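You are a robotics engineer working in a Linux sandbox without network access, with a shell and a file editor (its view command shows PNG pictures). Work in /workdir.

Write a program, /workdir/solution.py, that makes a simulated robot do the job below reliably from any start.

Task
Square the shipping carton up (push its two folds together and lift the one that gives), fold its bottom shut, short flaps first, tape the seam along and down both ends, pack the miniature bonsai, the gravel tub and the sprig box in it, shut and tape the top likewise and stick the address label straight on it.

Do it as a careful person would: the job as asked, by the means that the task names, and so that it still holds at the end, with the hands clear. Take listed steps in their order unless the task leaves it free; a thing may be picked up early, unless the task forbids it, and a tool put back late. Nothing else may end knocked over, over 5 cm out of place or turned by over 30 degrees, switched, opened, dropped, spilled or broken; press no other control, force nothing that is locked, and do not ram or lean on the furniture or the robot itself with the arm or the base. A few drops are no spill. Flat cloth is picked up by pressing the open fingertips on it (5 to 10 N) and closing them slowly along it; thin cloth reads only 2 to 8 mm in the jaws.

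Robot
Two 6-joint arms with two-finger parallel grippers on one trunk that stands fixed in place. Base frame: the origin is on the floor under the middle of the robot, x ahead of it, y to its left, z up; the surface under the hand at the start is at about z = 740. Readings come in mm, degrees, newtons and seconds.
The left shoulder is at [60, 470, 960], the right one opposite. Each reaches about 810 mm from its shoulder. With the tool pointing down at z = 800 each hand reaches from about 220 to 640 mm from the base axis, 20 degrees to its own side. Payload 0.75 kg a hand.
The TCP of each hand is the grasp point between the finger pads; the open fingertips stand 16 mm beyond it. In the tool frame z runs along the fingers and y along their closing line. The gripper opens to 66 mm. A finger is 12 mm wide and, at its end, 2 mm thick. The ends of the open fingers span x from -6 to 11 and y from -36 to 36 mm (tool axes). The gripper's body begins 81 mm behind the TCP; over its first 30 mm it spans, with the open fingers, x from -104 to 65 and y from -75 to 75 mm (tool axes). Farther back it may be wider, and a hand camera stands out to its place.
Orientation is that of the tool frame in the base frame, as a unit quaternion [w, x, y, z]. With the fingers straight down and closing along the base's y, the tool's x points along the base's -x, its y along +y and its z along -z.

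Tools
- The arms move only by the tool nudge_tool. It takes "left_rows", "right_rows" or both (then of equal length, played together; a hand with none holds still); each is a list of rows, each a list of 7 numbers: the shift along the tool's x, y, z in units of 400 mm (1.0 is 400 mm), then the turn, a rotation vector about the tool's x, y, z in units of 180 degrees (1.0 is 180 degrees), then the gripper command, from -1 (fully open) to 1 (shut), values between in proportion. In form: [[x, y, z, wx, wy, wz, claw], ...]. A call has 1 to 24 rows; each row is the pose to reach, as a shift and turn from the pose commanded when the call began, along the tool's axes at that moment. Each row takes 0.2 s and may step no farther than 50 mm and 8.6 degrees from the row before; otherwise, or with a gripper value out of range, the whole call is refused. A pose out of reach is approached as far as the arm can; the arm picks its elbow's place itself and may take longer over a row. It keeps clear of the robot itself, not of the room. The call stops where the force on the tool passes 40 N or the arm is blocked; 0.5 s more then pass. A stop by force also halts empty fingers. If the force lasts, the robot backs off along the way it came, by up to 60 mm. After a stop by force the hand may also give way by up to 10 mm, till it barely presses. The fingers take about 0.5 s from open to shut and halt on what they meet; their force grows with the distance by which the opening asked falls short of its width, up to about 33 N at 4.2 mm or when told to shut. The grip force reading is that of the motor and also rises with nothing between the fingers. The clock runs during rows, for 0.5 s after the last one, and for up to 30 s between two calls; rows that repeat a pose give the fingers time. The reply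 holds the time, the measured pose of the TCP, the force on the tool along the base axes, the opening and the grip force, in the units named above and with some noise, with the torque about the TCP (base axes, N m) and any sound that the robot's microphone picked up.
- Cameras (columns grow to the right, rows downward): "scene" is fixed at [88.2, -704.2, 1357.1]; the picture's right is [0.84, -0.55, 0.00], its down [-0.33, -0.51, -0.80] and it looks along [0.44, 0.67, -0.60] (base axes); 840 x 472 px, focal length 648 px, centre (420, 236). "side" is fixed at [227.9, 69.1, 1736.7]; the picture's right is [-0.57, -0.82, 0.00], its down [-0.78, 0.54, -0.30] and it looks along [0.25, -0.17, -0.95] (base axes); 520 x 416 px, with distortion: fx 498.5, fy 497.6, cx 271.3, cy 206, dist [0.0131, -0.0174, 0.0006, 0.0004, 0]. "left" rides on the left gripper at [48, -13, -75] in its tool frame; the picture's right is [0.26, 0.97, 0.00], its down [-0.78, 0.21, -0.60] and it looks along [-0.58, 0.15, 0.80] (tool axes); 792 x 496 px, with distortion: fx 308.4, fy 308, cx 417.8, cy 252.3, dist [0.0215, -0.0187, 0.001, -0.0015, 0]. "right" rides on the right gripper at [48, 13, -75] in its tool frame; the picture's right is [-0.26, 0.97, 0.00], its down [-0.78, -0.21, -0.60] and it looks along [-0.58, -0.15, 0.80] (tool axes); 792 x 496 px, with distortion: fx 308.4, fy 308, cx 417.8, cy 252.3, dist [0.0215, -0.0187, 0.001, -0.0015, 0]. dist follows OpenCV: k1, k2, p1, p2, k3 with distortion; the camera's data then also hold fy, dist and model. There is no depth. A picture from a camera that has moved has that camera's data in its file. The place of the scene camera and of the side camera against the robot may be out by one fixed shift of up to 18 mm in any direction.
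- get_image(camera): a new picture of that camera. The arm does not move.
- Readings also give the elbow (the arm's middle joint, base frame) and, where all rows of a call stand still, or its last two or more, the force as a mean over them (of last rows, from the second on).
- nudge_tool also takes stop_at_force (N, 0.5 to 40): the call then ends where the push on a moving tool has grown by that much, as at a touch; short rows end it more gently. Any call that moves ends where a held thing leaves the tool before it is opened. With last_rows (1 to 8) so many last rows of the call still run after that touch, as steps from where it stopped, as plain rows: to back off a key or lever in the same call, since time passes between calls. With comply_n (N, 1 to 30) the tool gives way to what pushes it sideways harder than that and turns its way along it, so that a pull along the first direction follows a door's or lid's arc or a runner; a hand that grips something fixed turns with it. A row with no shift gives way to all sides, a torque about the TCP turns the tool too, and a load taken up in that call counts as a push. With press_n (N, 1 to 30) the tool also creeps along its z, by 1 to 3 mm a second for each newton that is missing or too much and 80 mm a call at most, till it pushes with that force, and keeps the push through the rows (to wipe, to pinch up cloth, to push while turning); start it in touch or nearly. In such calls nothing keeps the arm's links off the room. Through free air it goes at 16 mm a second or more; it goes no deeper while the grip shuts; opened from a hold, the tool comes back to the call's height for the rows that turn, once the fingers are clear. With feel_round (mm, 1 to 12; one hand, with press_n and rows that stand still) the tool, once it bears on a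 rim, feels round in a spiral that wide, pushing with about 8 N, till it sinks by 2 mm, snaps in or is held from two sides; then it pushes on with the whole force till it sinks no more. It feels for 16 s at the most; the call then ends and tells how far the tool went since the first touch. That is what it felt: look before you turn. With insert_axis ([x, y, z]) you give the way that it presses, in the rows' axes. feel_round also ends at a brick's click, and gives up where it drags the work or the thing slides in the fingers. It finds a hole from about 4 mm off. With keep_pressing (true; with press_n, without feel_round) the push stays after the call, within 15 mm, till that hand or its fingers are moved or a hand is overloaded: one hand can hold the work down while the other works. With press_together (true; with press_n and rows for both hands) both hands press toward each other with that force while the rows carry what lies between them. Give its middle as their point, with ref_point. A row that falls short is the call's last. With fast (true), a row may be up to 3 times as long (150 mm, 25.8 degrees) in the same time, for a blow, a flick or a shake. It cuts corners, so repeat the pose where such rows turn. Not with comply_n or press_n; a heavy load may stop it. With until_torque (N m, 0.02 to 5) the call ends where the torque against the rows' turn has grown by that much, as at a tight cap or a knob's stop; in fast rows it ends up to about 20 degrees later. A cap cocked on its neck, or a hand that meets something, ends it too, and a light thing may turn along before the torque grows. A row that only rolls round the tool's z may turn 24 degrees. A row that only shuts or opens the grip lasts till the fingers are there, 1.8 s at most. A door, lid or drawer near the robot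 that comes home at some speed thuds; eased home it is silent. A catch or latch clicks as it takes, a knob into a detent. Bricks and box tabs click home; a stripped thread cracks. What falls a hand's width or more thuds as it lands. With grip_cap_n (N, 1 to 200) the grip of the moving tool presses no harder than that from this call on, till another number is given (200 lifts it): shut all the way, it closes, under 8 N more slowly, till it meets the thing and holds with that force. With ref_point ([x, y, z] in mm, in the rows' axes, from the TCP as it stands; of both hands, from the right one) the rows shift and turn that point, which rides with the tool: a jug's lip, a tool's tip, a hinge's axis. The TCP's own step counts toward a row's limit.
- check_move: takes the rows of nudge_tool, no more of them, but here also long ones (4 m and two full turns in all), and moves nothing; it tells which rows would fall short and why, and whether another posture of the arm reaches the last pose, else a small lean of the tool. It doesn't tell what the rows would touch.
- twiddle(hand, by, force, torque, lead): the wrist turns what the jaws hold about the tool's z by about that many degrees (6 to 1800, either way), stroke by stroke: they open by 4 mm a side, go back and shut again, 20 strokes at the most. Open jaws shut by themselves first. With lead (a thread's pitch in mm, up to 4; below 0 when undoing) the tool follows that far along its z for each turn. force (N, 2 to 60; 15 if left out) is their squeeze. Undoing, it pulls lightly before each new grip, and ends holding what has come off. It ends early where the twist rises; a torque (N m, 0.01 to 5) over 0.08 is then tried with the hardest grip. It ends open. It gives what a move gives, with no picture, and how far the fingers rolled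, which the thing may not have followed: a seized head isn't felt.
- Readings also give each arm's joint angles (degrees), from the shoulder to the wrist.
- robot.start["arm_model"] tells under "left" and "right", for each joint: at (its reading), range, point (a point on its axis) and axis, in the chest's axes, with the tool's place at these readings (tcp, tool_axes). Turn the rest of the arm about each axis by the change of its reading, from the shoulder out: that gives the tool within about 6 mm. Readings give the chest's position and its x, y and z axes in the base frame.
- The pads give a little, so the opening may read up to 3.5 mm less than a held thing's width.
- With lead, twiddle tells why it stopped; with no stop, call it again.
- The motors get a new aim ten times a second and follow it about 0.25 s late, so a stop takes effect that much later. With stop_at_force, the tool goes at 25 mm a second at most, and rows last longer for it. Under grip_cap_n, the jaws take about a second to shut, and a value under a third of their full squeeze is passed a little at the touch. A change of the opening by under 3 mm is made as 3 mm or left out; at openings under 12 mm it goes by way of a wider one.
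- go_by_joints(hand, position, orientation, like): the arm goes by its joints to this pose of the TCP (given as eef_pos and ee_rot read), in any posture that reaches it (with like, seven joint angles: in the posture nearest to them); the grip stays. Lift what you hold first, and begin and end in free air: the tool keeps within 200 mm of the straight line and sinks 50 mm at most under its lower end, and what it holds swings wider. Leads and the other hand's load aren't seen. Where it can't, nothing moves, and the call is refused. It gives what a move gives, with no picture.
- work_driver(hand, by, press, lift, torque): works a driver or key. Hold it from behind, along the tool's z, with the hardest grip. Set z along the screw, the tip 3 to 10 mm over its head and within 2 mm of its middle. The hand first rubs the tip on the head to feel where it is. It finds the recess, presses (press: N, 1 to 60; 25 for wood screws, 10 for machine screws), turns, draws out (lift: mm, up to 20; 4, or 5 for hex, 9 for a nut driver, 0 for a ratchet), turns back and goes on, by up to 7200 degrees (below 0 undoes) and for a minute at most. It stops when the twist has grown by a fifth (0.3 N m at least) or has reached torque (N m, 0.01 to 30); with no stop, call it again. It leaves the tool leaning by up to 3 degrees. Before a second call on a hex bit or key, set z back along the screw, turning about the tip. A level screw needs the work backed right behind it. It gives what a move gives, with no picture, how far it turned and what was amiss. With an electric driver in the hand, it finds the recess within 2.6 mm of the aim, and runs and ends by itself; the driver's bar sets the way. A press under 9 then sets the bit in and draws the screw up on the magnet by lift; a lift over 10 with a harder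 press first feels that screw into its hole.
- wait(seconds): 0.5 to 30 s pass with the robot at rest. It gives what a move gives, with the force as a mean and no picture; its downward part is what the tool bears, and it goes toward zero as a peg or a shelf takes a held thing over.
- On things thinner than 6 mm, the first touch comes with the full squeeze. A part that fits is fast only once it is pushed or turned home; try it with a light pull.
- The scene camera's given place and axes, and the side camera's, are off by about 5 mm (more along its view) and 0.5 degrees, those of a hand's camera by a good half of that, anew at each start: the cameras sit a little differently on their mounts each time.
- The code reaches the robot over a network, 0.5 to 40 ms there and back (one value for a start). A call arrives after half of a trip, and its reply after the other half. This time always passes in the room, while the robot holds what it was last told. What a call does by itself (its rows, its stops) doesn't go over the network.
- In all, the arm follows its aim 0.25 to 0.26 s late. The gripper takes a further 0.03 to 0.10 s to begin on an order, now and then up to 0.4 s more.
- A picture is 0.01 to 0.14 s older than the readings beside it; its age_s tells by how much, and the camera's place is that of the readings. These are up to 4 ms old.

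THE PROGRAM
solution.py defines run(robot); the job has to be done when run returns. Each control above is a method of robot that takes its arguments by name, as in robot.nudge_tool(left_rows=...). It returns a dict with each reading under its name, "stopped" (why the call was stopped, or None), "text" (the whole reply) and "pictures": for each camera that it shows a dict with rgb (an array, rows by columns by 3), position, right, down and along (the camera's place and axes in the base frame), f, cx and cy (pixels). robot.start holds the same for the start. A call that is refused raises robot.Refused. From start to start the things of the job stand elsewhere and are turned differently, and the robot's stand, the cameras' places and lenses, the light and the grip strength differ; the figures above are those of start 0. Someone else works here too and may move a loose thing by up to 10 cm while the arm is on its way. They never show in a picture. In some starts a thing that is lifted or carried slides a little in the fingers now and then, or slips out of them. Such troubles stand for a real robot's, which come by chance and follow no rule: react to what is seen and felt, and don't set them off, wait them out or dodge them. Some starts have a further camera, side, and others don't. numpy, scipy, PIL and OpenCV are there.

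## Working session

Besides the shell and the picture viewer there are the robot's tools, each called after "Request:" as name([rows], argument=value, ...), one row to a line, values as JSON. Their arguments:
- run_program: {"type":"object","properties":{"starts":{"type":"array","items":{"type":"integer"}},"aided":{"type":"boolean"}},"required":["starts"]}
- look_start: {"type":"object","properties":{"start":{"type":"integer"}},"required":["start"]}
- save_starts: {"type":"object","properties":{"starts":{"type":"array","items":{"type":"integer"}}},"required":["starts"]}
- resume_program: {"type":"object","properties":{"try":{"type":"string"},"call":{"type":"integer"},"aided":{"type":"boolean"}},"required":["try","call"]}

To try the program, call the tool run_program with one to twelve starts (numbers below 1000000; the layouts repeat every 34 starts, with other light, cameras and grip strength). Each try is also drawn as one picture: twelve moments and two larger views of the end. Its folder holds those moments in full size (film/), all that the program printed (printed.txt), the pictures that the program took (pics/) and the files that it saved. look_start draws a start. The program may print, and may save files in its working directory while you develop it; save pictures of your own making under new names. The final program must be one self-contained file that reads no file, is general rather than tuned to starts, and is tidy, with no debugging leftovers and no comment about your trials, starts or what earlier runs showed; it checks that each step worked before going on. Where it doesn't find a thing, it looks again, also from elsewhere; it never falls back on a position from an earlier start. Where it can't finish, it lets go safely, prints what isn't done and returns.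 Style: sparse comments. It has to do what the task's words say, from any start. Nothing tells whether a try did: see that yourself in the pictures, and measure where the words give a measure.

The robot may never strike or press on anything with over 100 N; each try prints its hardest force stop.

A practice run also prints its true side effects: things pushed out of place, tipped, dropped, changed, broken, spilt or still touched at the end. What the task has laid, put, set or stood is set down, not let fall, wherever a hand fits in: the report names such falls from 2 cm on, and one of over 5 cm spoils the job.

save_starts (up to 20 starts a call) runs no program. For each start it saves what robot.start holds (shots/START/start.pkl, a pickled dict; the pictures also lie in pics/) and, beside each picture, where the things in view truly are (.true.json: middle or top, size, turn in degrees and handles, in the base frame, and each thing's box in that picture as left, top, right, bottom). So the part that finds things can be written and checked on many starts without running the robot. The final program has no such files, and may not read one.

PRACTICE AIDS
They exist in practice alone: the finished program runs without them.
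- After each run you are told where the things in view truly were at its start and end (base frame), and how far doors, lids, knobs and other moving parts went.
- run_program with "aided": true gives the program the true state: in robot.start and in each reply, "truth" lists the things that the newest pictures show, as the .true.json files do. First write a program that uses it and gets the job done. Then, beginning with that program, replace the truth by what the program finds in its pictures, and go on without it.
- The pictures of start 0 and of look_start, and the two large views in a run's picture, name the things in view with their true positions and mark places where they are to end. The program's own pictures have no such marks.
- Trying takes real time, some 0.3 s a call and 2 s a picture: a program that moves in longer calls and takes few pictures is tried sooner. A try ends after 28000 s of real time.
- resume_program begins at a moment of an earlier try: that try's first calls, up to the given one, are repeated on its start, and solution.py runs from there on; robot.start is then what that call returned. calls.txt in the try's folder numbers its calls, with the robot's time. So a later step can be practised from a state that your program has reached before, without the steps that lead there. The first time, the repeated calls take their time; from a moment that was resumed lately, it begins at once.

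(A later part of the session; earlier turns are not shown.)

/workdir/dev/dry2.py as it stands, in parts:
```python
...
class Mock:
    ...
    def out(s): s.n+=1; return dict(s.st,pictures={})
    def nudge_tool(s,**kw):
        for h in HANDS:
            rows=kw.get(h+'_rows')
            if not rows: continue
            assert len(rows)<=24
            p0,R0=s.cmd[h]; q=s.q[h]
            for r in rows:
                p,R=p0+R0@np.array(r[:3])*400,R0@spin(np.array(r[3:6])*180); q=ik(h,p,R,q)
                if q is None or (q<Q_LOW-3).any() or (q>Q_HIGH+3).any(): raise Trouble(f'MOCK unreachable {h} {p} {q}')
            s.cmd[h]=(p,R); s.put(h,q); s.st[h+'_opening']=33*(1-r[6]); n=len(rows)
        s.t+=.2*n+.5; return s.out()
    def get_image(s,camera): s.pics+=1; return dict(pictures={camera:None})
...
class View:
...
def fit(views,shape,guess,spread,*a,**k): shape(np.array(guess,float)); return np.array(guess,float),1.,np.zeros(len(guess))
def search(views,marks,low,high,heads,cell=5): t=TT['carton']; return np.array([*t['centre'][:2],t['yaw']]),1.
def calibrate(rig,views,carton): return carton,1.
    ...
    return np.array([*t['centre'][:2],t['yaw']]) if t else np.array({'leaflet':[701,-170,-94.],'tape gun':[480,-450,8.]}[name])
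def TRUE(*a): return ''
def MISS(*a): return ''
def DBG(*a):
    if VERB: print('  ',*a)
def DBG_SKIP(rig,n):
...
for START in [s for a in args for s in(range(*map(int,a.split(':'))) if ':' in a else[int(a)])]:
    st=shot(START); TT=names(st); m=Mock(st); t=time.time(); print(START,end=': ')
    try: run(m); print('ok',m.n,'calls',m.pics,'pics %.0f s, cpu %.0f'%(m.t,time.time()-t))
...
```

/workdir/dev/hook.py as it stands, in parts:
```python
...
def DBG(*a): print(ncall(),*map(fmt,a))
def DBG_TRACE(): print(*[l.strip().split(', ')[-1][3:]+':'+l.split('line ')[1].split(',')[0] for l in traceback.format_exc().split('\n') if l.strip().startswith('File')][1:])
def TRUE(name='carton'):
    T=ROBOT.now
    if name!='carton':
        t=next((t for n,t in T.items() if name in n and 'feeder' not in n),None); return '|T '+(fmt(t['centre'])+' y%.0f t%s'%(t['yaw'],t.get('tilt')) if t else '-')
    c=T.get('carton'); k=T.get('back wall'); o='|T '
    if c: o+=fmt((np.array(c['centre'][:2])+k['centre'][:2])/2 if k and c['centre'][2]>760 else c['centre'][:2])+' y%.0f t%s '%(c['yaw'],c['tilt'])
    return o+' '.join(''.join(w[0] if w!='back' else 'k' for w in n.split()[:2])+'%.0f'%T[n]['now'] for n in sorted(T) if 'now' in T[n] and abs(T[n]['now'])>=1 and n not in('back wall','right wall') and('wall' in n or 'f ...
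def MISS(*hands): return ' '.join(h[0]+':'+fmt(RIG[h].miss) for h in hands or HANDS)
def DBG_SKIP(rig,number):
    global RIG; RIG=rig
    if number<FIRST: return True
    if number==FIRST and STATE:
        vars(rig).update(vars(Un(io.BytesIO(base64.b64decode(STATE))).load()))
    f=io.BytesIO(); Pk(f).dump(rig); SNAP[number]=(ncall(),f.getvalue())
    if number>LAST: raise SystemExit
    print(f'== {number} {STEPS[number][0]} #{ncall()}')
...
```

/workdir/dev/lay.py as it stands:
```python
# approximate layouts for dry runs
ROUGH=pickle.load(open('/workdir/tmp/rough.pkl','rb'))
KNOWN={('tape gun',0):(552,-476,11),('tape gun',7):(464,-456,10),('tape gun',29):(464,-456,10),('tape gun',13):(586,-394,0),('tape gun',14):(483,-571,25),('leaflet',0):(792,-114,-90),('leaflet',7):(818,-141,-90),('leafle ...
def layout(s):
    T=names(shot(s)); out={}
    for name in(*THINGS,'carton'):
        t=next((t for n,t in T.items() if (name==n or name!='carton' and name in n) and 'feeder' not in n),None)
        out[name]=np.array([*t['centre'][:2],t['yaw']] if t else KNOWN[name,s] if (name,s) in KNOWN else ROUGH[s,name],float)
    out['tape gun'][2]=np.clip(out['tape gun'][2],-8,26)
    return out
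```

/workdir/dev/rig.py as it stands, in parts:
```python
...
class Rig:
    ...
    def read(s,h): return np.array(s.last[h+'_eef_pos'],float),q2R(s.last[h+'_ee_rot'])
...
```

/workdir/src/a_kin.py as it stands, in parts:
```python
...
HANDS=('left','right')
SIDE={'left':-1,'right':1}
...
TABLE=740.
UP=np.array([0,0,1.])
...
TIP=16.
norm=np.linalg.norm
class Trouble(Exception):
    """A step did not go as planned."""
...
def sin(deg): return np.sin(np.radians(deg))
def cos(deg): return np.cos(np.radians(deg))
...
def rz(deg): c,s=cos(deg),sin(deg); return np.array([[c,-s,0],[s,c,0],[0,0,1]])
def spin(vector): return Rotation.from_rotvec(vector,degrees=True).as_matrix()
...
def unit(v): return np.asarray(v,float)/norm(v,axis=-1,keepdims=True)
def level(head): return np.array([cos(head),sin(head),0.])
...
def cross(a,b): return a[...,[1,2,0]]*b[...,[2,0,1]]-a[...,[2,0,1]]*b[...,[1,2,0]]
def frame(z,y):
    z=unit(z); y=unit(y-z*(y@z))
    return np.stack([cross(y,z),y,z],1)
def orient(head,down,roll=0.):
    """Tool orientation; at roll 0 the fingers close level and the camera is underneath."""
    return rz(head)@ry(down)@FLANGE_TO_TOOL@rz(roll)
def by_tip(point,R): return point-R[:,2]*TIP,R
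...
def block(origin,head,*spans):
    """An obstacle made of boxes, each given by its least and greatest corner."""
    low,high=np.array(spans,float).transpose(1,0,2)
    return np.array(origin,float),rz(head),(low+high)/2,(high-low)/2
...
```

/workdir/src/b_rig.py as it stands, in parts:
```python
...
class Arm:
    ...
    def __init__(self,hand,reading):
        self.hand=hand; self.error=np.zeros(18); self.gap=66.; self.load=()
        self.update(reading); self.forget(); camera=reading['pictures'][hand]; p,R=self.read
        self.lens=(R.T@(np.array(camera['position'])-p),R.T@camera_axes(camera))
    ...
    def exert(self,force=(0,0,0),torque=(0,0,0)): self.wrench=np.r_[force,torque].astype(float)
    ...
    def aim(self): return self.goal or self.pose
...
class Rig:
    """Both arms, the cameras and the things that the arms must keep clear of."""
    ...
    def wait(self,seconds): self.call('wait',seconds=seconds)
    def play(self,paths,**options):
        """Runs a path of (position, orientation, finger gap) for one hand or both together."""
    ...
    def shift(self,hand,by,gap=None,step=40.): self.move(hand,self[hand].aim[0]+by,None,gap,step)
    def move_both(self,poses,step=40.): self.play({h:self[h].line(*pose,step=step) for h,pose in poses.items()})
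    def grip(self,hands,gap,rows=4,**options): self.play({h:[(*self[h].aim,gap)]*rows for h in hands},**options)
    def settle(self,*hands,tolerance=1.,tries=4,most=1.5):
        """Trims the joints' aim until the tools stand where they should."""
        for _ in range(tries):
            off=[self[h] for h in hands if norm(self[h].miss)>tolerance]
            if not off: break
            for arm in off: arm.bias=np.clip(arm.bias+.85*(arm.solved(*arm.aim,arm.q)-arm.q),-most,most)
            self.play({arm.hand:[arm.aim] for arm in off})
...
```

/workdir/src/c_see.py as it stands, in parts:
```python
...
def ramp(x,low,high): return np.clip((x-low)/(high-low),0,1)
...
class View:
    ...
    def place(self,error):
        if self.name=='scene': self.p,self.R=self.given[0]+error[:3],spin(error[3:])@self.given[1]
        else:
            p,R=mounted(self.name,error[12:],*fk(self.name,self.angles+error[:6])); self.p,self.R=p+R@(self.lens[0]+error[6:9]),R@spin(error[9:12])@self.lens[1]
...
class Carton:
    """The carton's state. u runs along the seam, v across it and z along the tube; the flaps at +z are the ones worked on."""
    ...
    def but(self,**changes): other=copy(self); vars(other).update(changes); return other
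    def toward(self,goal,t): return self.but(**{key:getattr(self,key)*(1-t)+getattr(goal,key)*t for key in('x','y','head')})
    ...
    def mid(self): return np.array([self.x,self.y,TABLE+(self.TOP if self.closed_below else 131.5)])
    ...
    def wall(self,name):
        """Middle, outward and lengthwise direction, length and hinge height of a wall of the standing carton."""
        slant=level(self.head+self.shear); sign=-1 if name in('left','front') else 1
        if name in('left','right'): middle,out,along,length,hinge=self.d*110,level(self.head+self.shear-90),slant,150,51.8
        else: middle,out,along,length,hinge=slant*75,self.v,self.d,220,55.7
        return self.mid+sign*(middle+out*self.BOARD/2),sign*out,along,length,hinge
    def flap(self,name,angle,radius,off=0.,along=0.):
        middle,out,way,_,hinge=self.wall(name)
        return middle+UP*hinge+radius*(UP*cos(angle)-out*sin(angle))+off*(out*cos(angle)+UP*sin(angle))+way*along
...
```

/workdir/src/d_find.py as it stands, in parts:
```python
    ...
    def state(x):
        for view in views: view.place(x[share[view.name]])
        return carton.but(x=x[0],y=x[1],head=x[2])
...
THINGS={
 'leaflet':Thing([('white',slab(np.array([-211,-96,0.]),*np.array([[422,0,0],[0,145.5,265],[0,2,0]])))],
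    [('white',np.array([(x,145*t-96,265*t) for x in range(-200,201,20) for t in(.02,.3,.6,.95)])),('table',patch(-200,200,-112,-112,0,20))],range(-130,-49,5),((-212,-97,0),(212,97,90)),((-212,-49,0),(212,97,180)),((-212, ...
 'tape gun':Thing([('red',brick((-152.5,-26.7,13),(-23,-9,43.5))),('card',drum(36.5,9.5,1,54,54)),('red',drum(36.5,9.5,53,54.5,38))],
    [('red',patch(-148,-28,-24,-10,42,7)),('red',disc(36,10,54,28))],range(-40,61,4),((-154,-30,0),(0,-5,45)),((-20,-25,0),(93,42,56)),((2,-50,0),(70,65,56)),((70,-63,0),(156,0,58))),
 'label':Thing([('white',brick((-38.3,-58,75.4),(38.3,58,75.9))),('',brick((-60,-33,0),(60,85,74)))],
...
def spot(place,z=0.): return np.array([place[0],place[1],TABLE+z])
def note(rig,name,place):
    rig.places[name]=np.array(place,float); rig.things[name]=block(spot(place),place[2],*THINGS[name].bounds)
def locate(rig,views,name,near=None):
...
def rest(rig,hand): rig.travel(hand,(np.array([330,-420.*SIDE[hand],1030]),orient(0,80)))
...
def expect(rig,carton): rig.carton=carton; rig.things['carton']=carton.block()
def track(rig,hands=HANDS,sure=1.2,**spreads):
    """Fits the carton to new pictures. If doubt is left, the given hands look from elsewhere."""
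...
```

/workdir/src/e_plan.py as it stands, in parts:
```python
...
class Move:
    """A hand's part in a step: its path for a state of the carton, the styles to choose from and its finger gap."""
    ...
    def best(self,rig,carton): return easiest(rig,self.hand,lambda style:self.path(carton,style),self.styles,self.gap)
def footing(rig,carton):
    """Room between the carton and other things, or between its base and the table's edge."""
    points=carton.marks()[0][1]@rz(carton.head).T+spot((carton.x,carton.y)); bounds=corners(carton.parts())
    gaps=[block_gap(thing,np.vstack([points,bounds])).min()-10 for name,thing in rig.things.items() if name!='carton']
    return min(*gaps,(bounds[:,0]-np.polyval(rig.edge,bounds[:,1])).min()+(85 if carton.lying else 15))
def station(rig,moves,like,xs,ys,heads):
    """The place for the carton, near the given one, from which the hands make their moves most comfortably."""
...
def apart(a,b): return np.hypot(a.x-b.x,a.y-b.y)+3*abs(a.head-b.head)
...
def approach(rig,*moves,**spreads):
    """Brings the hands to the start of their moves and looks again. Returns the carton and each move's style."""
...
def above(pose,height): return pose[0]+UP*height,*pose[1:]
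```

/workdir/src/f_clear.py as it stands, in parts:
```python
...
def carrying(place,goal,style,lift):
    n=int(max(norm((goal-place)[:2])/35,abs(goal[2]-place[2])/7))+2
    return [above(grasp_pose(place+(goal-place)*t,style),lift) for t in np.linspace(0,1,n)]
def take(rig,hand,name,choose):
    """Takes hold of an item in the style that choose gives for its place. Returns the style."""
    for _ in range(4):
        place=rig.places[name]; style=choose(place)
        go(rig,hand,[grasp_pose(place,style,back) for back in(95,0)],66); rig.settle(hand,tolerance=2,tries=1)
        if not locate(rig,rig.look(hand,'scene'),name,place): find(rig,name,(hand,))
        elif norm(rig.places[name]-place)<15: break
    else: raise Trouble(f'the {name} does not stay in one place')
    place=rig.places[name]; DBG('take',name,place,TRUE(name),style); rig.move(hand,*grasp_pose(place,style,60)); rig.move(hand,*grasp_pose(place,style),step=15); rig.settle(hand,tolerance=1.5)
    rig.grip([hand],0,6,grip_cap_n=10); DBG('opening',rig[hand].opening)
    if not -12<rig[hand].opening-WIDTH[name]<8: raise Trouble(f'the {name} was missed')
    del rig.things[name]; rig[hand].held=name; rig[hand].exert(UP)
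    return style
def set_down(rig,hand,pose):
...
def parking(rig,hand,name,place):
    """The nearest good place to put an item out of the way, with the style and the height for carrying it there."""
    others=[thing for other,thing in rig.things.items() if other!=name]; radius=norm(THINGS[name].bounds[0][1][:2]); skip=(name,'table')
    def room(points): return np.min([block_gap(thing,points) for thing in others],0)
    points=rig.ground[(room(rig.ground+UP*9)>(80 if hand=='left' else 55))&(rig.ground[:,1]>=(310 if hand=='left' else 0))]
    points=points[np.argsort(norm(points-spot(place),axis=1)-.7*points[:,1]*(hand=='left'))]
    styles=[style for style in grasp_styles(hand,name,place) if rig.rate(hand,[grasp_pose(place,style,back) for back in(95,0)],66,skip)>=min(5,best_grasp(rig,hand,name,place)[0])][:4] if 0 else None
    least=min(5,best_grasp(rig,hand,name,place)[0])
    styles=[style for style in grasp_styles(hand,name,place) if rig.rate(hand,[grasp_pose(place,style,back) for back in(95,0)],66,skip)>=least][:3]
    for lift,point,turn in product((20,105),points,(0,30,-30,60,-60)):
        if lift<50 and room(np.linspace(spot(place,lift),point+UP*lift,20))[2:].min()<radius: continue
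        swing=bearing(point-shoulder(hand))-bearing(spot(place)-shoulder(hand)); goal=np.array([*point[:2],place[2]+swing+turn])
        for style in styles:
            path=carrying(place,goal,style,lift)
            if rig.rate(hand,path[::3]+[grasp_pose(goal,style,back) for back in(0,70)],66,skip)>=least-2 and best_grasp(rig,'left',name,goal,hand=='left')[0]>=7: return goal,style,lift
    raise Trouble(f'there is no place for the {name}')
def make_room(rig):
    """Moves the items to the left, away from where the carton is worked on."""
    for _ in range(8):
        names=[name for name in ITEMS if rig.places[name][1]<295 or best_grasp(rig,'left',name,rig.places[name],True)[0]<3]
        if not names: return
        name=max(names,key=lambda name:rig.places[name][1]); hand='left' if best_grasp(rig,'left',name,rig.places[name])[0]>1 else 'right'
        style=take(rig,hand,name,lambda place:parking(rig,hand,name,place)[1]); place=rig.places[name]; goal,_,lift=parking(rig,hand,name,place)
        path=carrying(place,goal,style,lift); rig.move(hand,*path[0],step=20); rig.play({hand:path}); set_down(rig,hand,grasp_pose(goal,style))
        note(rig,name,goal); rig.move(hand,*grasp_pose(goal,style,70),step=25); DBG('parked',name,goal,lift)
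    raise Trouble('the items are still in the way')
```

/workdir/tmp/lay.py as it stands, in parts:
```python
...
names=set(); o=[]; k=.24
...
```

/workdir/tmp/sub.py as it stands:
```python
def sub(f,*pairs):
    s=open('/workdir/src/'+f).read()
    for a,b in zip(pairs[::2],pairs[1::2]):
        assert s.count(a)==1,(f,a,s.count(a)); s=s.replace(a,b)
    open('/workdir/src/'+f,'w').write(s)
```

```bash
cd /workdir && python3 - <<'EOF'
exec(open('tmp/sub.py').read())
s=open('src/f_clear.py').read()
s='\n'.join(l for l in s.split('\n') if 'if 0 else None' not in l); open('src/f_clear.py','w').write(s)
sub('f_clear.py','''def take(rig,hand,name,choose):
    """Takes hold of an item in the style that choose gives for its place. Returns the style."""''','''def take(rig,hand,name,plan):
    """Takes hold of an item. plan gives the style, and whatever goes with it, for the item's place; that is returned."""''',
 'place=rig.places[name]; style=choose(place)','place=rig.places[name]; planned=plan(place); style=planned[0]',
 "rig[hand].exert(UP)\n    return style","rig[hand].exert(UP)\n    return planned",
 'return goal,style,lift','return style,goal,lift',
 '''style=take(rig,hand,name,lambda place:parking(rig,hand,name,place)[1]); place=rig.places[name]; goal,_,lift=parking(rig,hand,name,place)
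        path=carrying(place,goal,style,lift)''','''style,goal,lift=take(rig,hand,name,lambda place:parking(rig,hand,name,place))
        path=carrying(rig.places[name],goal,style,lift)''',
 '"""The nearest good place to put an item out of the way, with the style and the height for carrying it there."""','"""The style of grasp, the nearest good place out of the way and the height for carrying an item there."""')
sub('e_plan.py','.busy','.held')
sub('b_rig.py','self.load=()\n','self.load=(); self.held=None\n')
EOF
cat >> src/f_clear.py <<'EOF'
def shoved(carton,side,length,turn,t=1.):
    """The flat carton part way through a push along one of its axes."""
    head=carton.head+turn*t; x,y,_=carton.at(75,0,0)+level(carton.head+side+turn*t/2)*length*t-level(head)*75
    return carton.but(x=x,y=y,head=head)
def shoving(carton,side,length,turn,style):
    """Open fingertips push an edge, as far off its middle as the turn calls for."""
    def pose(t,back=0.):
        now=shoved(carton,side,length,turn,t); head=now.head+side; depth=(134 if side%180 else 187)+5+back
        return by_tip(now.at(75,0,6)-level(head)*depth-level(head+90)*GYRATION**2*np.radians(turn)/length,orient(head,*style))
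    return [above(pose(0,14),55),pose(0,14),*(pose(t) for t in np.linspace(0,1,int(length/12)+3)),pose(1,14),above(pose(1,14),55)]
def shove(rig,goal):
    """Pushes the flat carton nearer to its goal."""
    carton=rig.carton; options=[]; wanted=goal.head-carton.head; way=goal.at(75,0,0)-carton.at(75,0,0)
    def left_over(state): return norm(goal.at(75,0,0)-state.at(75,0,0))+3*abs(goal.head-state.head)
    for side,share,part in product((0,90,180,270),(1,.5,0),(1,.5)):
        turn=wanted*share; ahead=way@level(carton.head+side+turn/2)*part
        length=max(ahead,8,GYRATION**2*np.radians(abs(turn))/(135 if side%180 else 85)); options.append((left_over(shoved(carton,side,length,turn)),side,length,turn))
    for remaining,*push in sorted(options):
        if remaining>left_over(carton)-3: break
        if min(footing(rig,shoved(carton,*push,t)) for t in(.3,.6,1))<min(0,footing(rig,carton)): continue
        for hand in('right','left'):
            move=Move(hand,lambda carton,style:shoving(carton,*push,style)[::2],list(product((80,65,95,50,110),(0,180))),66)
            if move.best(rig,carton)[0]<2: continue
            carton,style=approach(rig,move); path=shoving(carton,*push,style); DBG('shove',hand,push,style,shoved(carton,*push))
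            rig.move(hand,*path[1],step=25); rig.settle(hand,tolerance=2); rig.play({hand:path[2:]}); expect(rig,shoved(carton,*push)); track(rig,(hand,))
            return
    raise Trouble('the flat carton cannot be pushed into reach')
EOF
sed -i 's/^WIDTH=/GYRATION=100.\nWIDTH=/' src/f_clear.py
git mv 2>/dev/null; mv src/f_square.py src/h_square.py
cat > src/g_flaps.py <<'EOF'

#: Folding the flaps
def ledge_pose(carton,hand,angle,roll,up=0.):
    """Level fingers on the top edge of the short flap on the hand's side."""
    R=orient(carton.head+90+90*SIDE[hand],angle/5,roll*SIDE[hand]); upward=unit(UP-R[:,2]*R[2,2])
    return by_tip(carton.flap(hand,angle,carton.FLAP)+R[:,2]*21+upward*11.2+UP*up,R)
def poke_pose(carton,hand,angle,roll,off=5.):
    """Shut fingertips on the face of the short flap on the hand's side."""
    out=carton.wall(hand)[1]; lean=np.interp(angle,[15,100,135,165],[36,26,15,5]); R=frame(-UP*cos(lean)-out*sin(lean),out)@rz(roll*SIDE[hand]-90)
    return by_tip(carton.flap(hand,angle,np.interp(angle,[50,100,150],[60,45,40]),off,-30*(hand=='right')),R)
def crease_pose(carton,name,angle,roll,back=0.):
    """The left hand pinching the end of a long flap."""
    upward=UP*cos(angle)-carton.wall(name)[1]*sin(angle); R=frame(carton.d*cos(15)-upward*sin(15),cross(upward,carton.d))@rz(roll)
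    return carton.flap(name,angle,57,0,-84)-R[:,2]*back,R
def ledge_move(hand): return Move(hand,lambda carton,roll:[ledge_pose(carton,hand,a,roll,up) for a,up in((0,40),(0,0),(60,0))],(90,-90))
def poke_move(hand): return Move(hand,lambda carton,roll:[above(poke_pose(carton,hand,15,roll,20),45),*(poke_pose(carton,hand,a,roll) for a in(15,80,150))],(-60,-90,-120,120,90,60))
def crease_move(name): return Move('left',lambda carton,roll:[crease_pose(carton,name,a,roll,back) for a,back in((0,65),(0,0),(35,0),(70,0),(40,65))],(0,180),40)
FLAP_MOVES=[*map(ledge_move,HANDS),*map(poke_move,HANDS),crease_move('back'),crease_move('front')]
EOF
cat > src/h_square.py <<'EOF'

#: Squaring the carton up
def low_tip(R): return R[:,2]*TIP-np.sign(R[2,1])*R[:,1]*35
def pry_pose(carton,hand,style,inward=0.,up=0.):
    """The lower fingertip before the ledge of the lower flap (left) or before the fold that gives (right)."""
    turn,roll=style
    if hand=='right': R=orient(carton.head+163+turn,31,roll); return carton.at(274-inward,-112,up)-low_tip(R),R
    R=orient(carton.head+45+turn,33,roll)
    return carton.at(0,inward-142,up)-low_tip(R)-R[:,0]*6*np.sign(R[:,0]@carton.v),R
def backstop_pose(carton,style,back=0.):
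    """The shut left hand at the fold that stays on the table."""
    turn,roll=style
    return by_tip(carton.at(-110-back,-turn,1.5),orient(carton.head+turn,41,roll))
def fold_pose(carton,shear,back=0.):
    """The open right hand behind the fold that gives."""
    return carton.at(121+150*cos(shear)+back,0,max(22.3,3.5+150*sin(shear))),orient(carton.head+180,80+24*ramp(shear,45,75),180)
def shear_pose(carton,hand,style,back=0.):
    """A hand pinching a long flap of the standing carton near the end on its side."""
    turn,roll=style
    if hand=='right': p,R=carton.flap('front',0,62,0,72),orient(carton.head+180,55+turn,roll)
    else: p,R=carton.flap('back',0,64,0,-62),frame(orient(carton.head,53+turn)[:,2]-carton.v*.22,carton.v)@rz(roll)
    return p-R[:,2]*back,R
def raising(carton,goal,style,t,back=0.):
    """The left hand's pose while it stands the lying carton up at the goal."""
    upright=carton.but(lying=False).toward(goal,t); p,R=shear_pose(upright,'left',style,back); M=spin(upright.d*90*(1-t))
    lying=carton.at(75*cos(carton.shear),0,carton.BOARD+75*sin(carton.shear)); mid=lying+(goal.mid-lying)*t
    mid[2]=TABLE+132*sin(90*t)+(lying[2]-TABLE)*cos(90*t)+min(30*t,8)
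    return mid+M@(p-upright.mid),M@R
PINCHES=list(product((0,-12,12),(0,180)))
PRY_MOVES=[Move('left',lambda carton,style:[pry_pose(carton,'left',style,*at) for at in((0,60),(0,0),(20,0))],list(product((0,-8),(90,-90))),66),
 Move('right',lambda carton,style:[pry_pose(carton,'right',style,*at) for at in((0,60),(0,0),(45,58))],list(product((0,15,30),(90,-90))),66)]
PUSH_MOVES=[Move('left',lambda carton,style:[above(backstop_pose(carton,style,12),70),backstop_pose(carton,style,12),backstop_pose(carton,style)],list(product((0,15,25),(90,-90)))),
 Move('right',lambda carton,_:[above(fold_pose(carton,5,16),70),*(fold_pose(carton,shear) for shear in(5,50,98))],gap=66)]
def raise_move(goal): return Move('left',lambda carton,style:[raising(carton.but(shear=max(carton.shear,45)),goal,style,*at) for at in((0,55),(0,0),(.33,0),(.66,0),(1,0))],PINCHES,46)
def shear_move(hand): return Move(hand,lambda carton,style:[shear_pose(carton,hand,style,65),*(shear_pose(carton.but(shear=shear),hand,style) for shear in(carton.shear,148))],PINCHES,44)
def bench(rig,like,moves): return station(rig,moves,like,range(360,451,15),range(-30,91,15),range(-100,-69,5))
def shear_bench(rig): return bench(rig,Carton(385,15,-85,48),[*map(shear_move,HANDS),*(Move(m.hand,lambda carton,style,m=m:m.path(carton.but(shear=90),style),m.styles,m.gap) for m in FLAP_MOVES)])
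def bring_flat(rig):
    """Pushes the flat carton to where both hands can open it."""
    moves=[*PRY_MOVES,*PUSH_MOVES,raise_move(shear_bench(rig))]; goal=None
    for _ in range(12):
        if goal is None or apart(goal,rig.carton)<22: goal=station(rig,moves,rig.carton,range(420,511,15),range(-200,-19,15),range(-105,-69,5))
        if goal is rig.carton: return
        shove(rig,goal)
    raise Trouble('the flat carton did not come to its place')
def pry(rig,entry):
    """Pins the lower layer and lifts the free fold, so that the walls keep enough of an angle to be pushed open."""
    carton,*styles=approach(rig,*PRY_MOVES); floor={hand:0. for hand in HANDS}
    def at(hand,inward,up): return pry_pose(carton,hand,styles[hand=='right'],inward,up+floor[hand])
    rig.move_both({h:at(h,0,12) for h in HANDS},25); rig.settle(*HANDS); rig.move_both({h:at(h,0,-7) for h in HANDS},5)
    floor={h:(rig[h].pose[0]+low_tip(rig[h].pose[1]))[2]-TABLE for h in HANDS}; DBG('floor',floor,MISS())
    rig.move('left',*at('left',0,entry),step=5); rig.settle('left',tolerance=.7); rig.move('left',*at('left',19,entry),step=4); DBG('in',MISS('left'))
    rig.move('left',*at('left',20,-2),step=3); DBG('pin',MISS('left')); rig.move('right',*at('right',0,-2)); rig.move('right',*at('right',24,-2),step=4); DBG('under',MISS('right'))
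    rig.play({'right':[at('right',24+.8*min(a,12)+142*(1-cos(a)),138*sin(a)) for a in np.arange(1.5,24.1,1.5)]}); DBG_LOOK('lifted'); rig.wait(12)
    rig.move('right',*at('right',38,25),step=6); rig.move('left',*at('left',20,7),step=5); rig.move('left',*at('left',-5,10),step=9)
    rig.move('right',*at('right',2,17),step=8); rig.move_both({h:at(h,0,60) for h in HANDS})
    expect(rig,carton.but(shear=4)); track(rig,('right',),shear=5)
def push_folds(rig):
    """Pushes the two folds together and follows the one that rises."""
    carton,style,_=approach(rig,*PUSH_MOVES); left,right=rig['left'],rig['right']
    rig.move_both({'left':backstop_pose(carton,style,12),'right':fold_pose(carton,5,16)},30); rig.settle(*HANDS,tolerance=1.5)
    rig.move_both({'left':backstop_pose(carton,style),'right':fold_pose(carton,5)},6); shear=5
    for goal,force in((7,3.5),(10,6),(15,7.5),(25,7.5),(45,5.5),(70,4),(98,4)):
        right.exert(-carton.d*force); left.exert(carton.d*min(force,6))
        rig.play({'left':[left.aim],'right':[fold_pose(carton,a) for a in np.linspace(shear,goal,(goal-shear)//3+3)[1:]]}); shear=goal; DBG_LOOK(goal)
        if norm(right.miss)>35: break
    else: rig.wait(5)
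    left.exert(); right.exert()
    rig.play({'left':[left.aim],'right':[fold_pose(carton,a,(shear-a)*.3) for a in np.arange(shear,min(39,shear-6),-5)]})
    rig.move_both({'left':above(backstop_pose(carton,style,20),120),'right':(right.aim[0]+carton.d*40+UP*90,right.aim[1])})
    expect(rig,carton.but(shear=shear/2)); track(rig,shear=20)
def open_tube(rig):
    for attempt in range(5):
        if rig.carton.shear<25:
            bring_flat(rig)
            if rig.carton.shear<3.8 or attempt: pry(rig,(6,5,7,6,4.5)[attempt])
        if rig.carton.shear>3.5: push_folds(rig)
        if rig.carton.shear>36: return
    raise Trouble('the carton did not open')
def stand_up(rig):
    """Stands the tube on its top flaps."""
    goal=shear_bench(rig); rest(rig,'right'); carton,style=approach(rig,raise_move(goal))
    rig.move('left',*raising(carton,goal,style,0,42)); rig.settle('left'); rig.move('left',*raising(carton,goal,style,0),step=15); pinch(rig,['left'])
    rig.play({'left':[raising(carton,goal,style,t) for t in np.linspace(0,1,16)[1:]]}); rig.shift('left',-UP*8,step=4); rig.grip(['left'],44)
    expect(rig,goal.but(shear=carton.shear)); rig.move('left',*shear_pose(rig.carton,'left',style,65),step=20); rig['left'].held=None; track(rig,shear=6)
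def pinch(rig,hands):
    rig.grip(hands,0)
    for hand in hands:
        DBG('pinch',rig[hand].opening)
        rig[hand].held='carton'
def square(rig):
    """Shears the tube past square, as far as its creases need to come back to a right angle."""
    beyond=52.
    for _ in range(5):
        if abs(rig.carton.shear-90)<3: return
        carton,*styles=approach(rig,*map(shear_move,HANDS),shear=5); way=np.sign(90-carton.shear)
        def poses(shear,back=0.): return {h:shear_pose(carton.but(shear=shear),h,style,back) for h,style in zip(HANDS,styles)}
        def sweep(start,end): rig.play({h:[poses(a)[h] for a in np.linspace(start,end,int(abs(end-start)/5)+2)[1:]] for h in HANDS})
        rig.move_both(poses(carton.shear,40)); rig.settle(*HANDS); rig.move_both(poses(carton.shear),15); pinch(rig,HANDS)
        far=90+way*beyond; sweep(carton.shear,far); DBG_LOOK('sheared'); rig.wait(3); sweep(far,90); rig.grip(HANDS,44); rig.move_both(poses(90,65),20)
        for hand in HANDS: rig[hand].held=None
        expect(rig,carton.but(shear=90)); short=way*(90-track(rig,shear=10).shear); beyond=min(beyond+1.5*short,66) if short>0 else 42
    if abs(rig.carton.shear-90)>6: raise Trouble('the carton is not square')
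EOF
cat > src/y_run.py <<'EOF'

#: The job
STEPS=(('find the things',survey),('make room',make_room),('push the carton into reach',bring_flat),('open the carton',open_tube),('stand it up',stand_up),('square it',square))
def run(robot):
    rig=Rig(robot)
    for number,(name,step) in enumerate(STEPS):
        if DBG_SKIP(rig,number): continue
        try: step(rig)
        except Trouble as trouble:
            DBG_TRACE()
            print('Trouble:',trouble); return
EOF
cat >> dev/hook.py <<'EOF'
def DBG_LOOK(*a,cam='scene'): ROBOT.get_image(camera=cam); DBG(*a,MISS(),TRUE())
EOF
python3 - <<'EOF'
s=open('/workdir/dev/dry2.py').read()
a=s.index('def search('); b=s.index('def TRUE(')
s=s[:a]+'''exec(open('/workdir/dev/lay.py').read())
View.votes=lambda s,kind,points:(np.ones(points.shape[:2]),)*2
def search(views,marks,low,high,heads,cell=5): return LAY['carton'].copy(),1.
def calibrate(rig,views,carton): return carton,1.
def front_edge(views): return np.array([0,310. if START%34 in(8,31) else 250.])
def locate(rig,views,name,near=None): note(rig,name,LAY[name] if near is None else near); return True
def DBG_LOOK(*a,**k): pass
'''+s[b:]
s=s.replace("TT=names(st);","LAY=layout(START);").replace("if VERB: print('  ',*a)","if VERB: print('  ',*map(fmt,a))").replace("def TRUE(*a)","h=open('/workdir/dev/hook.py').read(); exec(h[h.index('def fmt'):h.index('def DBG(')])\ndef TRUE(*a)")
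s=s.replace("s.st[h+'_opening']=33*(1-r[6])","s.st[h+'_opening']=max(33*(1-r[6]),50 if s.cap==10 else 2)").replace("    def nudge_tool(s,**kw):\n","    cap=200\n    def nudge_tool(s,**kw):\n        s.cap=kw.get('grip_cap_n',s.cap)\n")
open('/workdir/dev/dry2.py','w').write(s)
EOF
python3 dev/dry2.py 0 -v 2>&1 | grep -v "track\|opening\|pinch" | tail -50
```

```text
0: == 0 find the things 0
   share 100 <378,-83,-62.0 s2.0L 0,0,0,0> 
   leaflet=792,-114,-90 tape gun=552,-476,11 label=607,207,-89 sprig box=497,205,128 gravel tub=288,104,-175 bonsai=362,198,145 0,250
== 1 make room 32
   take sprig box 497,205,128  180,-20,24,0
   parked sprig box 500,310,139 20
   take bonsai 362,198,145  180,0,28,0
   parked bonsai 360,310,159 20
   take gravel tub 288,104,-175  120,0,45,0
   parked gravel tub 300,420,-129 105
== 2 push the carton into reach 73
   station <385,15,-85.0 s48.0 0,0,0,0> 77 10,10,10,10,10,10,10,10
   station <480,-50,-85.0 s2.0L 0,0,0,0> 51 9.3,10,9.5,10,10
   shove right 90,77,-23 95,0 <481,-53,-85.0 s2.0L 0,0,0,0>
   station <481,-53,-85.0 s2.0L 0,0,0,0> 50 9.3,10,10,10,9.3
== 3 open the carton 77
   station <385,15,-85.0 s48.0 0,0,0,0> 77 10,10,10,10,10,10,10,10
   station <481,-53,-85.0 s2.0L 0,0,0,0> 50 9.3,10,10,10,9.3
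   floor left=-7.4 right=-10.8 
   in 
   pin 
   under 
== 4 stand it up 131
   station <385,15,-85.0 s48.0 0,0,0,0> 77 10,10,10,10,10,10,10,10
== 5 square it 146
ok 161 calls 60 pics 269 s, cpu 6
```

```bash
cd /workdir && python3 - <<'EOF'
exec(open('tmp/sub.py').read())
sub('d_find.py',"rig.places[name]=np.array(place,float); rig.things[name]=block(spot(place),place[2],*THINGS[name].bounds)","thing=THINGS[name]; head=place[2]*(len(thing.heads)>1); rig.places[name]=np.array([*place[:2],head]); rig.things[name]=block(spot(place),head,*thing.bounds)")
EOF
(python3 dev/dry2.py 1:9 > tmp/a.txt 2>&1 & python3 dev/dry2.py 14 22 26 27 28 31 > tmp/b.txt 2>&1; wait); cat tmp/a.txt tmp/b.txt; ./bd 5
```

```text
1: bring_flat:44 shove:86 the flat carton cannot be pushed into reach
2: ok 176 calls 62 pics 299 s, cpu 8
3: bring_flat:44 shove:86 the flat carton cannot be pushed into reach
4: ok 174 calls 66 pics 274 s, cpu 7
5: ok 184 calls 66 pics 278 s, cpu 10
6: ok 177 calls 72 pics 323 s, cpu 8
7: ok 149 calls 64 pics 269 s, cpu 10
8: ok 164 calls 66 pics 278 s, cpu 5
14: ok 185 calls 62 pics 289 s, cpu 8
22: ok 166 calls 66 pics 269 s, cpu 11
26: ok 176 calls 66 pics 281 s, cpu 16
27: bring_flat:44 shove:86 the flat carton cannot be pushed into reach
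28: ok 166 calls 66 pics 275 s, cpu 6
31: ok 159 calls 60 pics 250 s, cpu 6
```

Request:
run_program(starts=[0,5], aided=true)

```text
start 0: the program ran to its end; ended at 207 s after 203 calls; force stops 0; side effects: none; picture: runs/079_start0/film.png
truly, at the start (base frame, mm): shipping carton middle [378.0, -83.0, 742.0], turned -62.0 degrees; miniature bonsai middle [362.0, 198.0, 783.0], turned 145.0 degrees; shipping carton inside top [334.0, -106.0, 818.0], turned -62.0 degrees; gravel tub middle [288.0, 104.0, 771.0], turned -175.0 degrees; sprig box middle [497.0, 205.0, 757.0], turned 128.0 degrees; address label middle [607.0, 207.0, 815.0], turned -89.0 degrees; shipping carton left bottom flap middle [282.0, -94.0, 748.0], turned to 0.0 degrees (shut 90.0, open 0.0); shipping carton front bottom flap middle [294.0, -127.0, 742.0], turned to 0.0 degrees (shut 90.0, open 0.0); shipping carton left wall middle [361.0, -52.0, 748.0], turned to 2.0 degrees (shut 90.0, open 0.0); shipping carton back bottom flap middle [364.0, -260.0, 751.0], turned to 0.0 degrees (shut 90.0, open 0.0); shipping carton back wall middle [447.0, -216.0, 751.0], turned to 178.0 degrees (shut 90.0, open 0.0); shipping carton right bottom flap middle [384.0, -289.0, 744.0], turned to -0.0 degrees (shut 90.0, open 0.0); shipping carton right wall middle [464.0, -247.0, 744.0], turned to 2.0 degrees (shut 90.0, open 0.0); shipping carton left top flap middle [441.0, -11.0, 748.0], turned to 0.0 degrees (shut 90.0, open 0.0); shipping carton front top flap middle [461.0, -40.0, 742.0], turned to 0.0 degrees (shut 90.0, open 0.0); label feeder middle [633.0, 208.0, 777.0], turned -89.0 degrees
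truly, at the end (base frame, mm): shipping carton middle [474.0, -49.0, 742.0], turned -83.0 degrees; miniature bonsai middle [364.0, 307.0, 783.0], turned 159.0 degrees; shipping carton inside top [425.0, -54.0, 819.0], turned -83.0 degrees; gravel tub middle [304.0, 459.0, 771.0], turned -119.0 degrees; sprig box middle [494.0, 309.0, 757.0], turned 139.0 degrees; address label middle [607.0, 207.0, 815.0], turned -89.0 degrees; shipping carton front bottom flap middle [381.0, -60.0, 742.0], turned to 0.0 degrees (shut 90.0, open 0.0); shipping carton left bottom flap middle [380.0, -24.0, 748.0], turned to 0.3 degrees (shut 90.0, open 0.0); shipping carton left top flap middle [559.0, -3.0, 748.0], turned to 0.4 degrees (shut 90.0, open 0.0); shipping carton left wall middle [470.0, -14.0, 748.0], turned to 2.0 degrees (shut 90.0, open 0.0); shipping carton front top flap middle [567.0, -38.0, 742.0], turned to -0.0 degrees (shut 90.0, open 0.0); shipping carton back bottom flap middle [398.0, -208.0, 751.0], turned to 0.5 degrees (shut 90.0, open 0.0); label feeder middle [633.0, 208.0, 777.0], turned -89.0 degrees; shipping carton right bottom flap middle [406.0, -243.0, 744.0], turned to -0.1 degrees (shut 90.0, open 0.0); shipping carton back wall middle [491.0, -197.0, 751.0], turned to 178.0 degrees (shut 90.0, open 0.0); shipping carton right wall middle [495.0, -233.0, 744.0], turned to 2.0 degrees (shut 90.0, open 0.0)
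truly, parts that move: shipping carton left bottom flap turns from 90 (shut) to 0 (open) degrees: 0 at the start, 0 to 0.4 on the way, 0.3 at the end; shipping carton front bottom flap turns from 90 (shut) to 0 (open) degrees: 0 at the start, 0 to 0 on the way, 0 at the end; shipping carton left wall turns from 90 (shut) to 0 (open) degrees: 2 at the start, 2 to 2 on the way, 2 at the end; shipping carton back bottom flap turns from 90 (shut) to 0 (open) degrees: 0 at the start, 0 to 0.5 on the way, 0.5 at the end; shipping carton back wall turns from 90 (shut) to 0 (open) degrees: 178 at the start, 178 to 178 on the way, 178 at the end; shipping carton right bottom flap turns from 90 (shut) to 0 (open) degrees: -0 at the start, -0.1 to -0 on the way, -0.1 at the end; shipping carton right wall turns from 90 (shut) to 0 (open) degrees: 2 at the start, 2 to 2 on the way, 2 at the end; shipping carton left top flap turns from 90 (shut) to 0 (open) degrees: 0 at the start, 0 to 0.4 on the way, 0.4 at the end

start 5: the program ran to its end; ended at 225 s after 184 calls; force stops 0; side effects: none; picture: runs/079_start5/film.png
truly, at the start (base frame, mm): shipping carton middle [497.0, -161.0, 742.0], turned -99.0 degrees; miniature bonsai middle [454.0, 189.0, 783.0], turned 51.0 degrees; shipping carton inside top [448.0, -153.0, 818.0], turned -99.0 degrees; gravel tub middle [326.0, 96.0, 771.0], turned 68.0 degrees; sprig box middle [446.0, 62.0, 757.0], turned 128.0 degrees; address label middle [578.0, 71.0, 815.0], turned -73.0 degrees; label feeder middle [603.0, 79.0, 777.0], turned -73.0 degrees; shipping carton left bottom flap middle [414.0, -112.0, 748.0], turned to 0.0 degrees (shut 90.0, open 0.0); shipping carton front bottom flap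 middle [404.0, -146.0, 742.0], turned to 0.0 degrees (shut 90.0, open 0.0); shipping carton back bottom flap middle [381.0, -294.0, 751.0], turned to 0.0 degrees (shut 90.0, open 0.0); shipping carton left wall middle [503.0, -127.0, 748.0], turned to 2.0 degrees (shut 90.0, open 0.0); shipping carton right bottom flap middle [379.0, -330.0, 744.0], turned to -0.0 degrees (shut 90.0, open 0.0); shipping carton back wall middle [473.0, -309.0, 751.0], turned to 178.0 degrees (shut 90.0, open 0.0); shipping carton right wall middle [468.0, -344.0, 744.0], turned to 2.0 degrees (shut 90.0, open 0.0); shipping carton left top flap middle [591.0, -141.0, 748.0], turned to 0.0 degrees (shut 90.0, open 0.0)
truly, at the end (base frame, mm): shipping carton middle [478.0, -112.0, 742.0], turned -96.0 degrees; miniature bonsai middle [455.0, 301.0, 783.0], turned 62.0 degrees; shipping carton inside top [429.0, -106.0, 818.0], turned -96.0 degrees; gravel tub middle [322.0, 312.0, 771.0], turned 92.0 degrees; sprig box middle [442.0, 422.0, 757.0], turned 137.0 degrees; address label middle [578.0, 71.0, 815.0], turned -73.0 degrees; shipping carton left wall middle [482.0, -77.0, 748.0], turned to 2.0 degrees (shut 90.0, open 0.0); shipping carton back wall middle [461.0, -261.0, 751.0], turned to 178.0 degrees (shut 90.0, open 0.0); shipping carton front bottom flap middle [385.0, -101.0, 742.0], turned to 0.0 degrees (shut 90.0, open 0.0); shipping carton left bottom flap middle [393.0, -67.0, 748.0], turned to 0.0 degrees (shut 90.0, open 0.0); shipping carton front top flap middle [571.0, -122.0, 742.0], turned to 0.0 degrees (shut 90.0, open 0.0); shipping carton left top flap middle [571.0, -87.0, 748.0], turned to 0.0 degrees (shut 90.0, open 0.0); shipping carton back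 bottom flap middle [368.0, -250.0, 751.0], turned to 0.0 degrees (shut 90.0, open 0.0); shipping carton back top flap middle [555.0, -271.0, 751.0], turned to 0.5 degrees (shut 90.0, open 0.0); shipping carton right wall middle [457.0, -296.0, 744.0], turned to 2.0 degrees (shut 90.0, open 0.0); shipping carton right bottom flap middle [368.0, -285.0, 744.0], turned to -0.0 degrees (shut 90.0, open 0.0)
truly, parts that move: shipping carton left bottom flap turns from 90 (shut) to 0 (open) degrees: 0 at the start, 0 to 0 on the way, 0 at the end; shipping carton front bottom flap turns from 90 (shut) to 0 (open) degrees: 0 at the start, 0 to 0 on the way, 0 at the end; shipping carton back bottom flap turns from 90 (shut) to 0 (open) degrees: 0 at the start, 0 to 0 on the way, 0 at the end; shipping carton left wall turns from 90 (shut) to 0 (open) degrees: 2 at the start, 2 to 2 on the way, 2 at the end; shipping carton right bottom flap turns from 90 (shut) to 0 (open) degrees: -0 at the start, -0 to -0 on the way, -0 at the end; shipping carton back wall turns from 90 (shut) to 0 (open) degrees: 178 at the start, 178 to 178 on the way, 178 at the end; shipping carton right wall turns from 90 (shut) to 0 (open) degrees: 2 at the start, 2 to 2 on the way, 2 at the end; shipping carton left top flap turns from 90 (shut) to 0 (open) degrees: 0 at the start, 0 to 0 on the way, 0 at the end
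```

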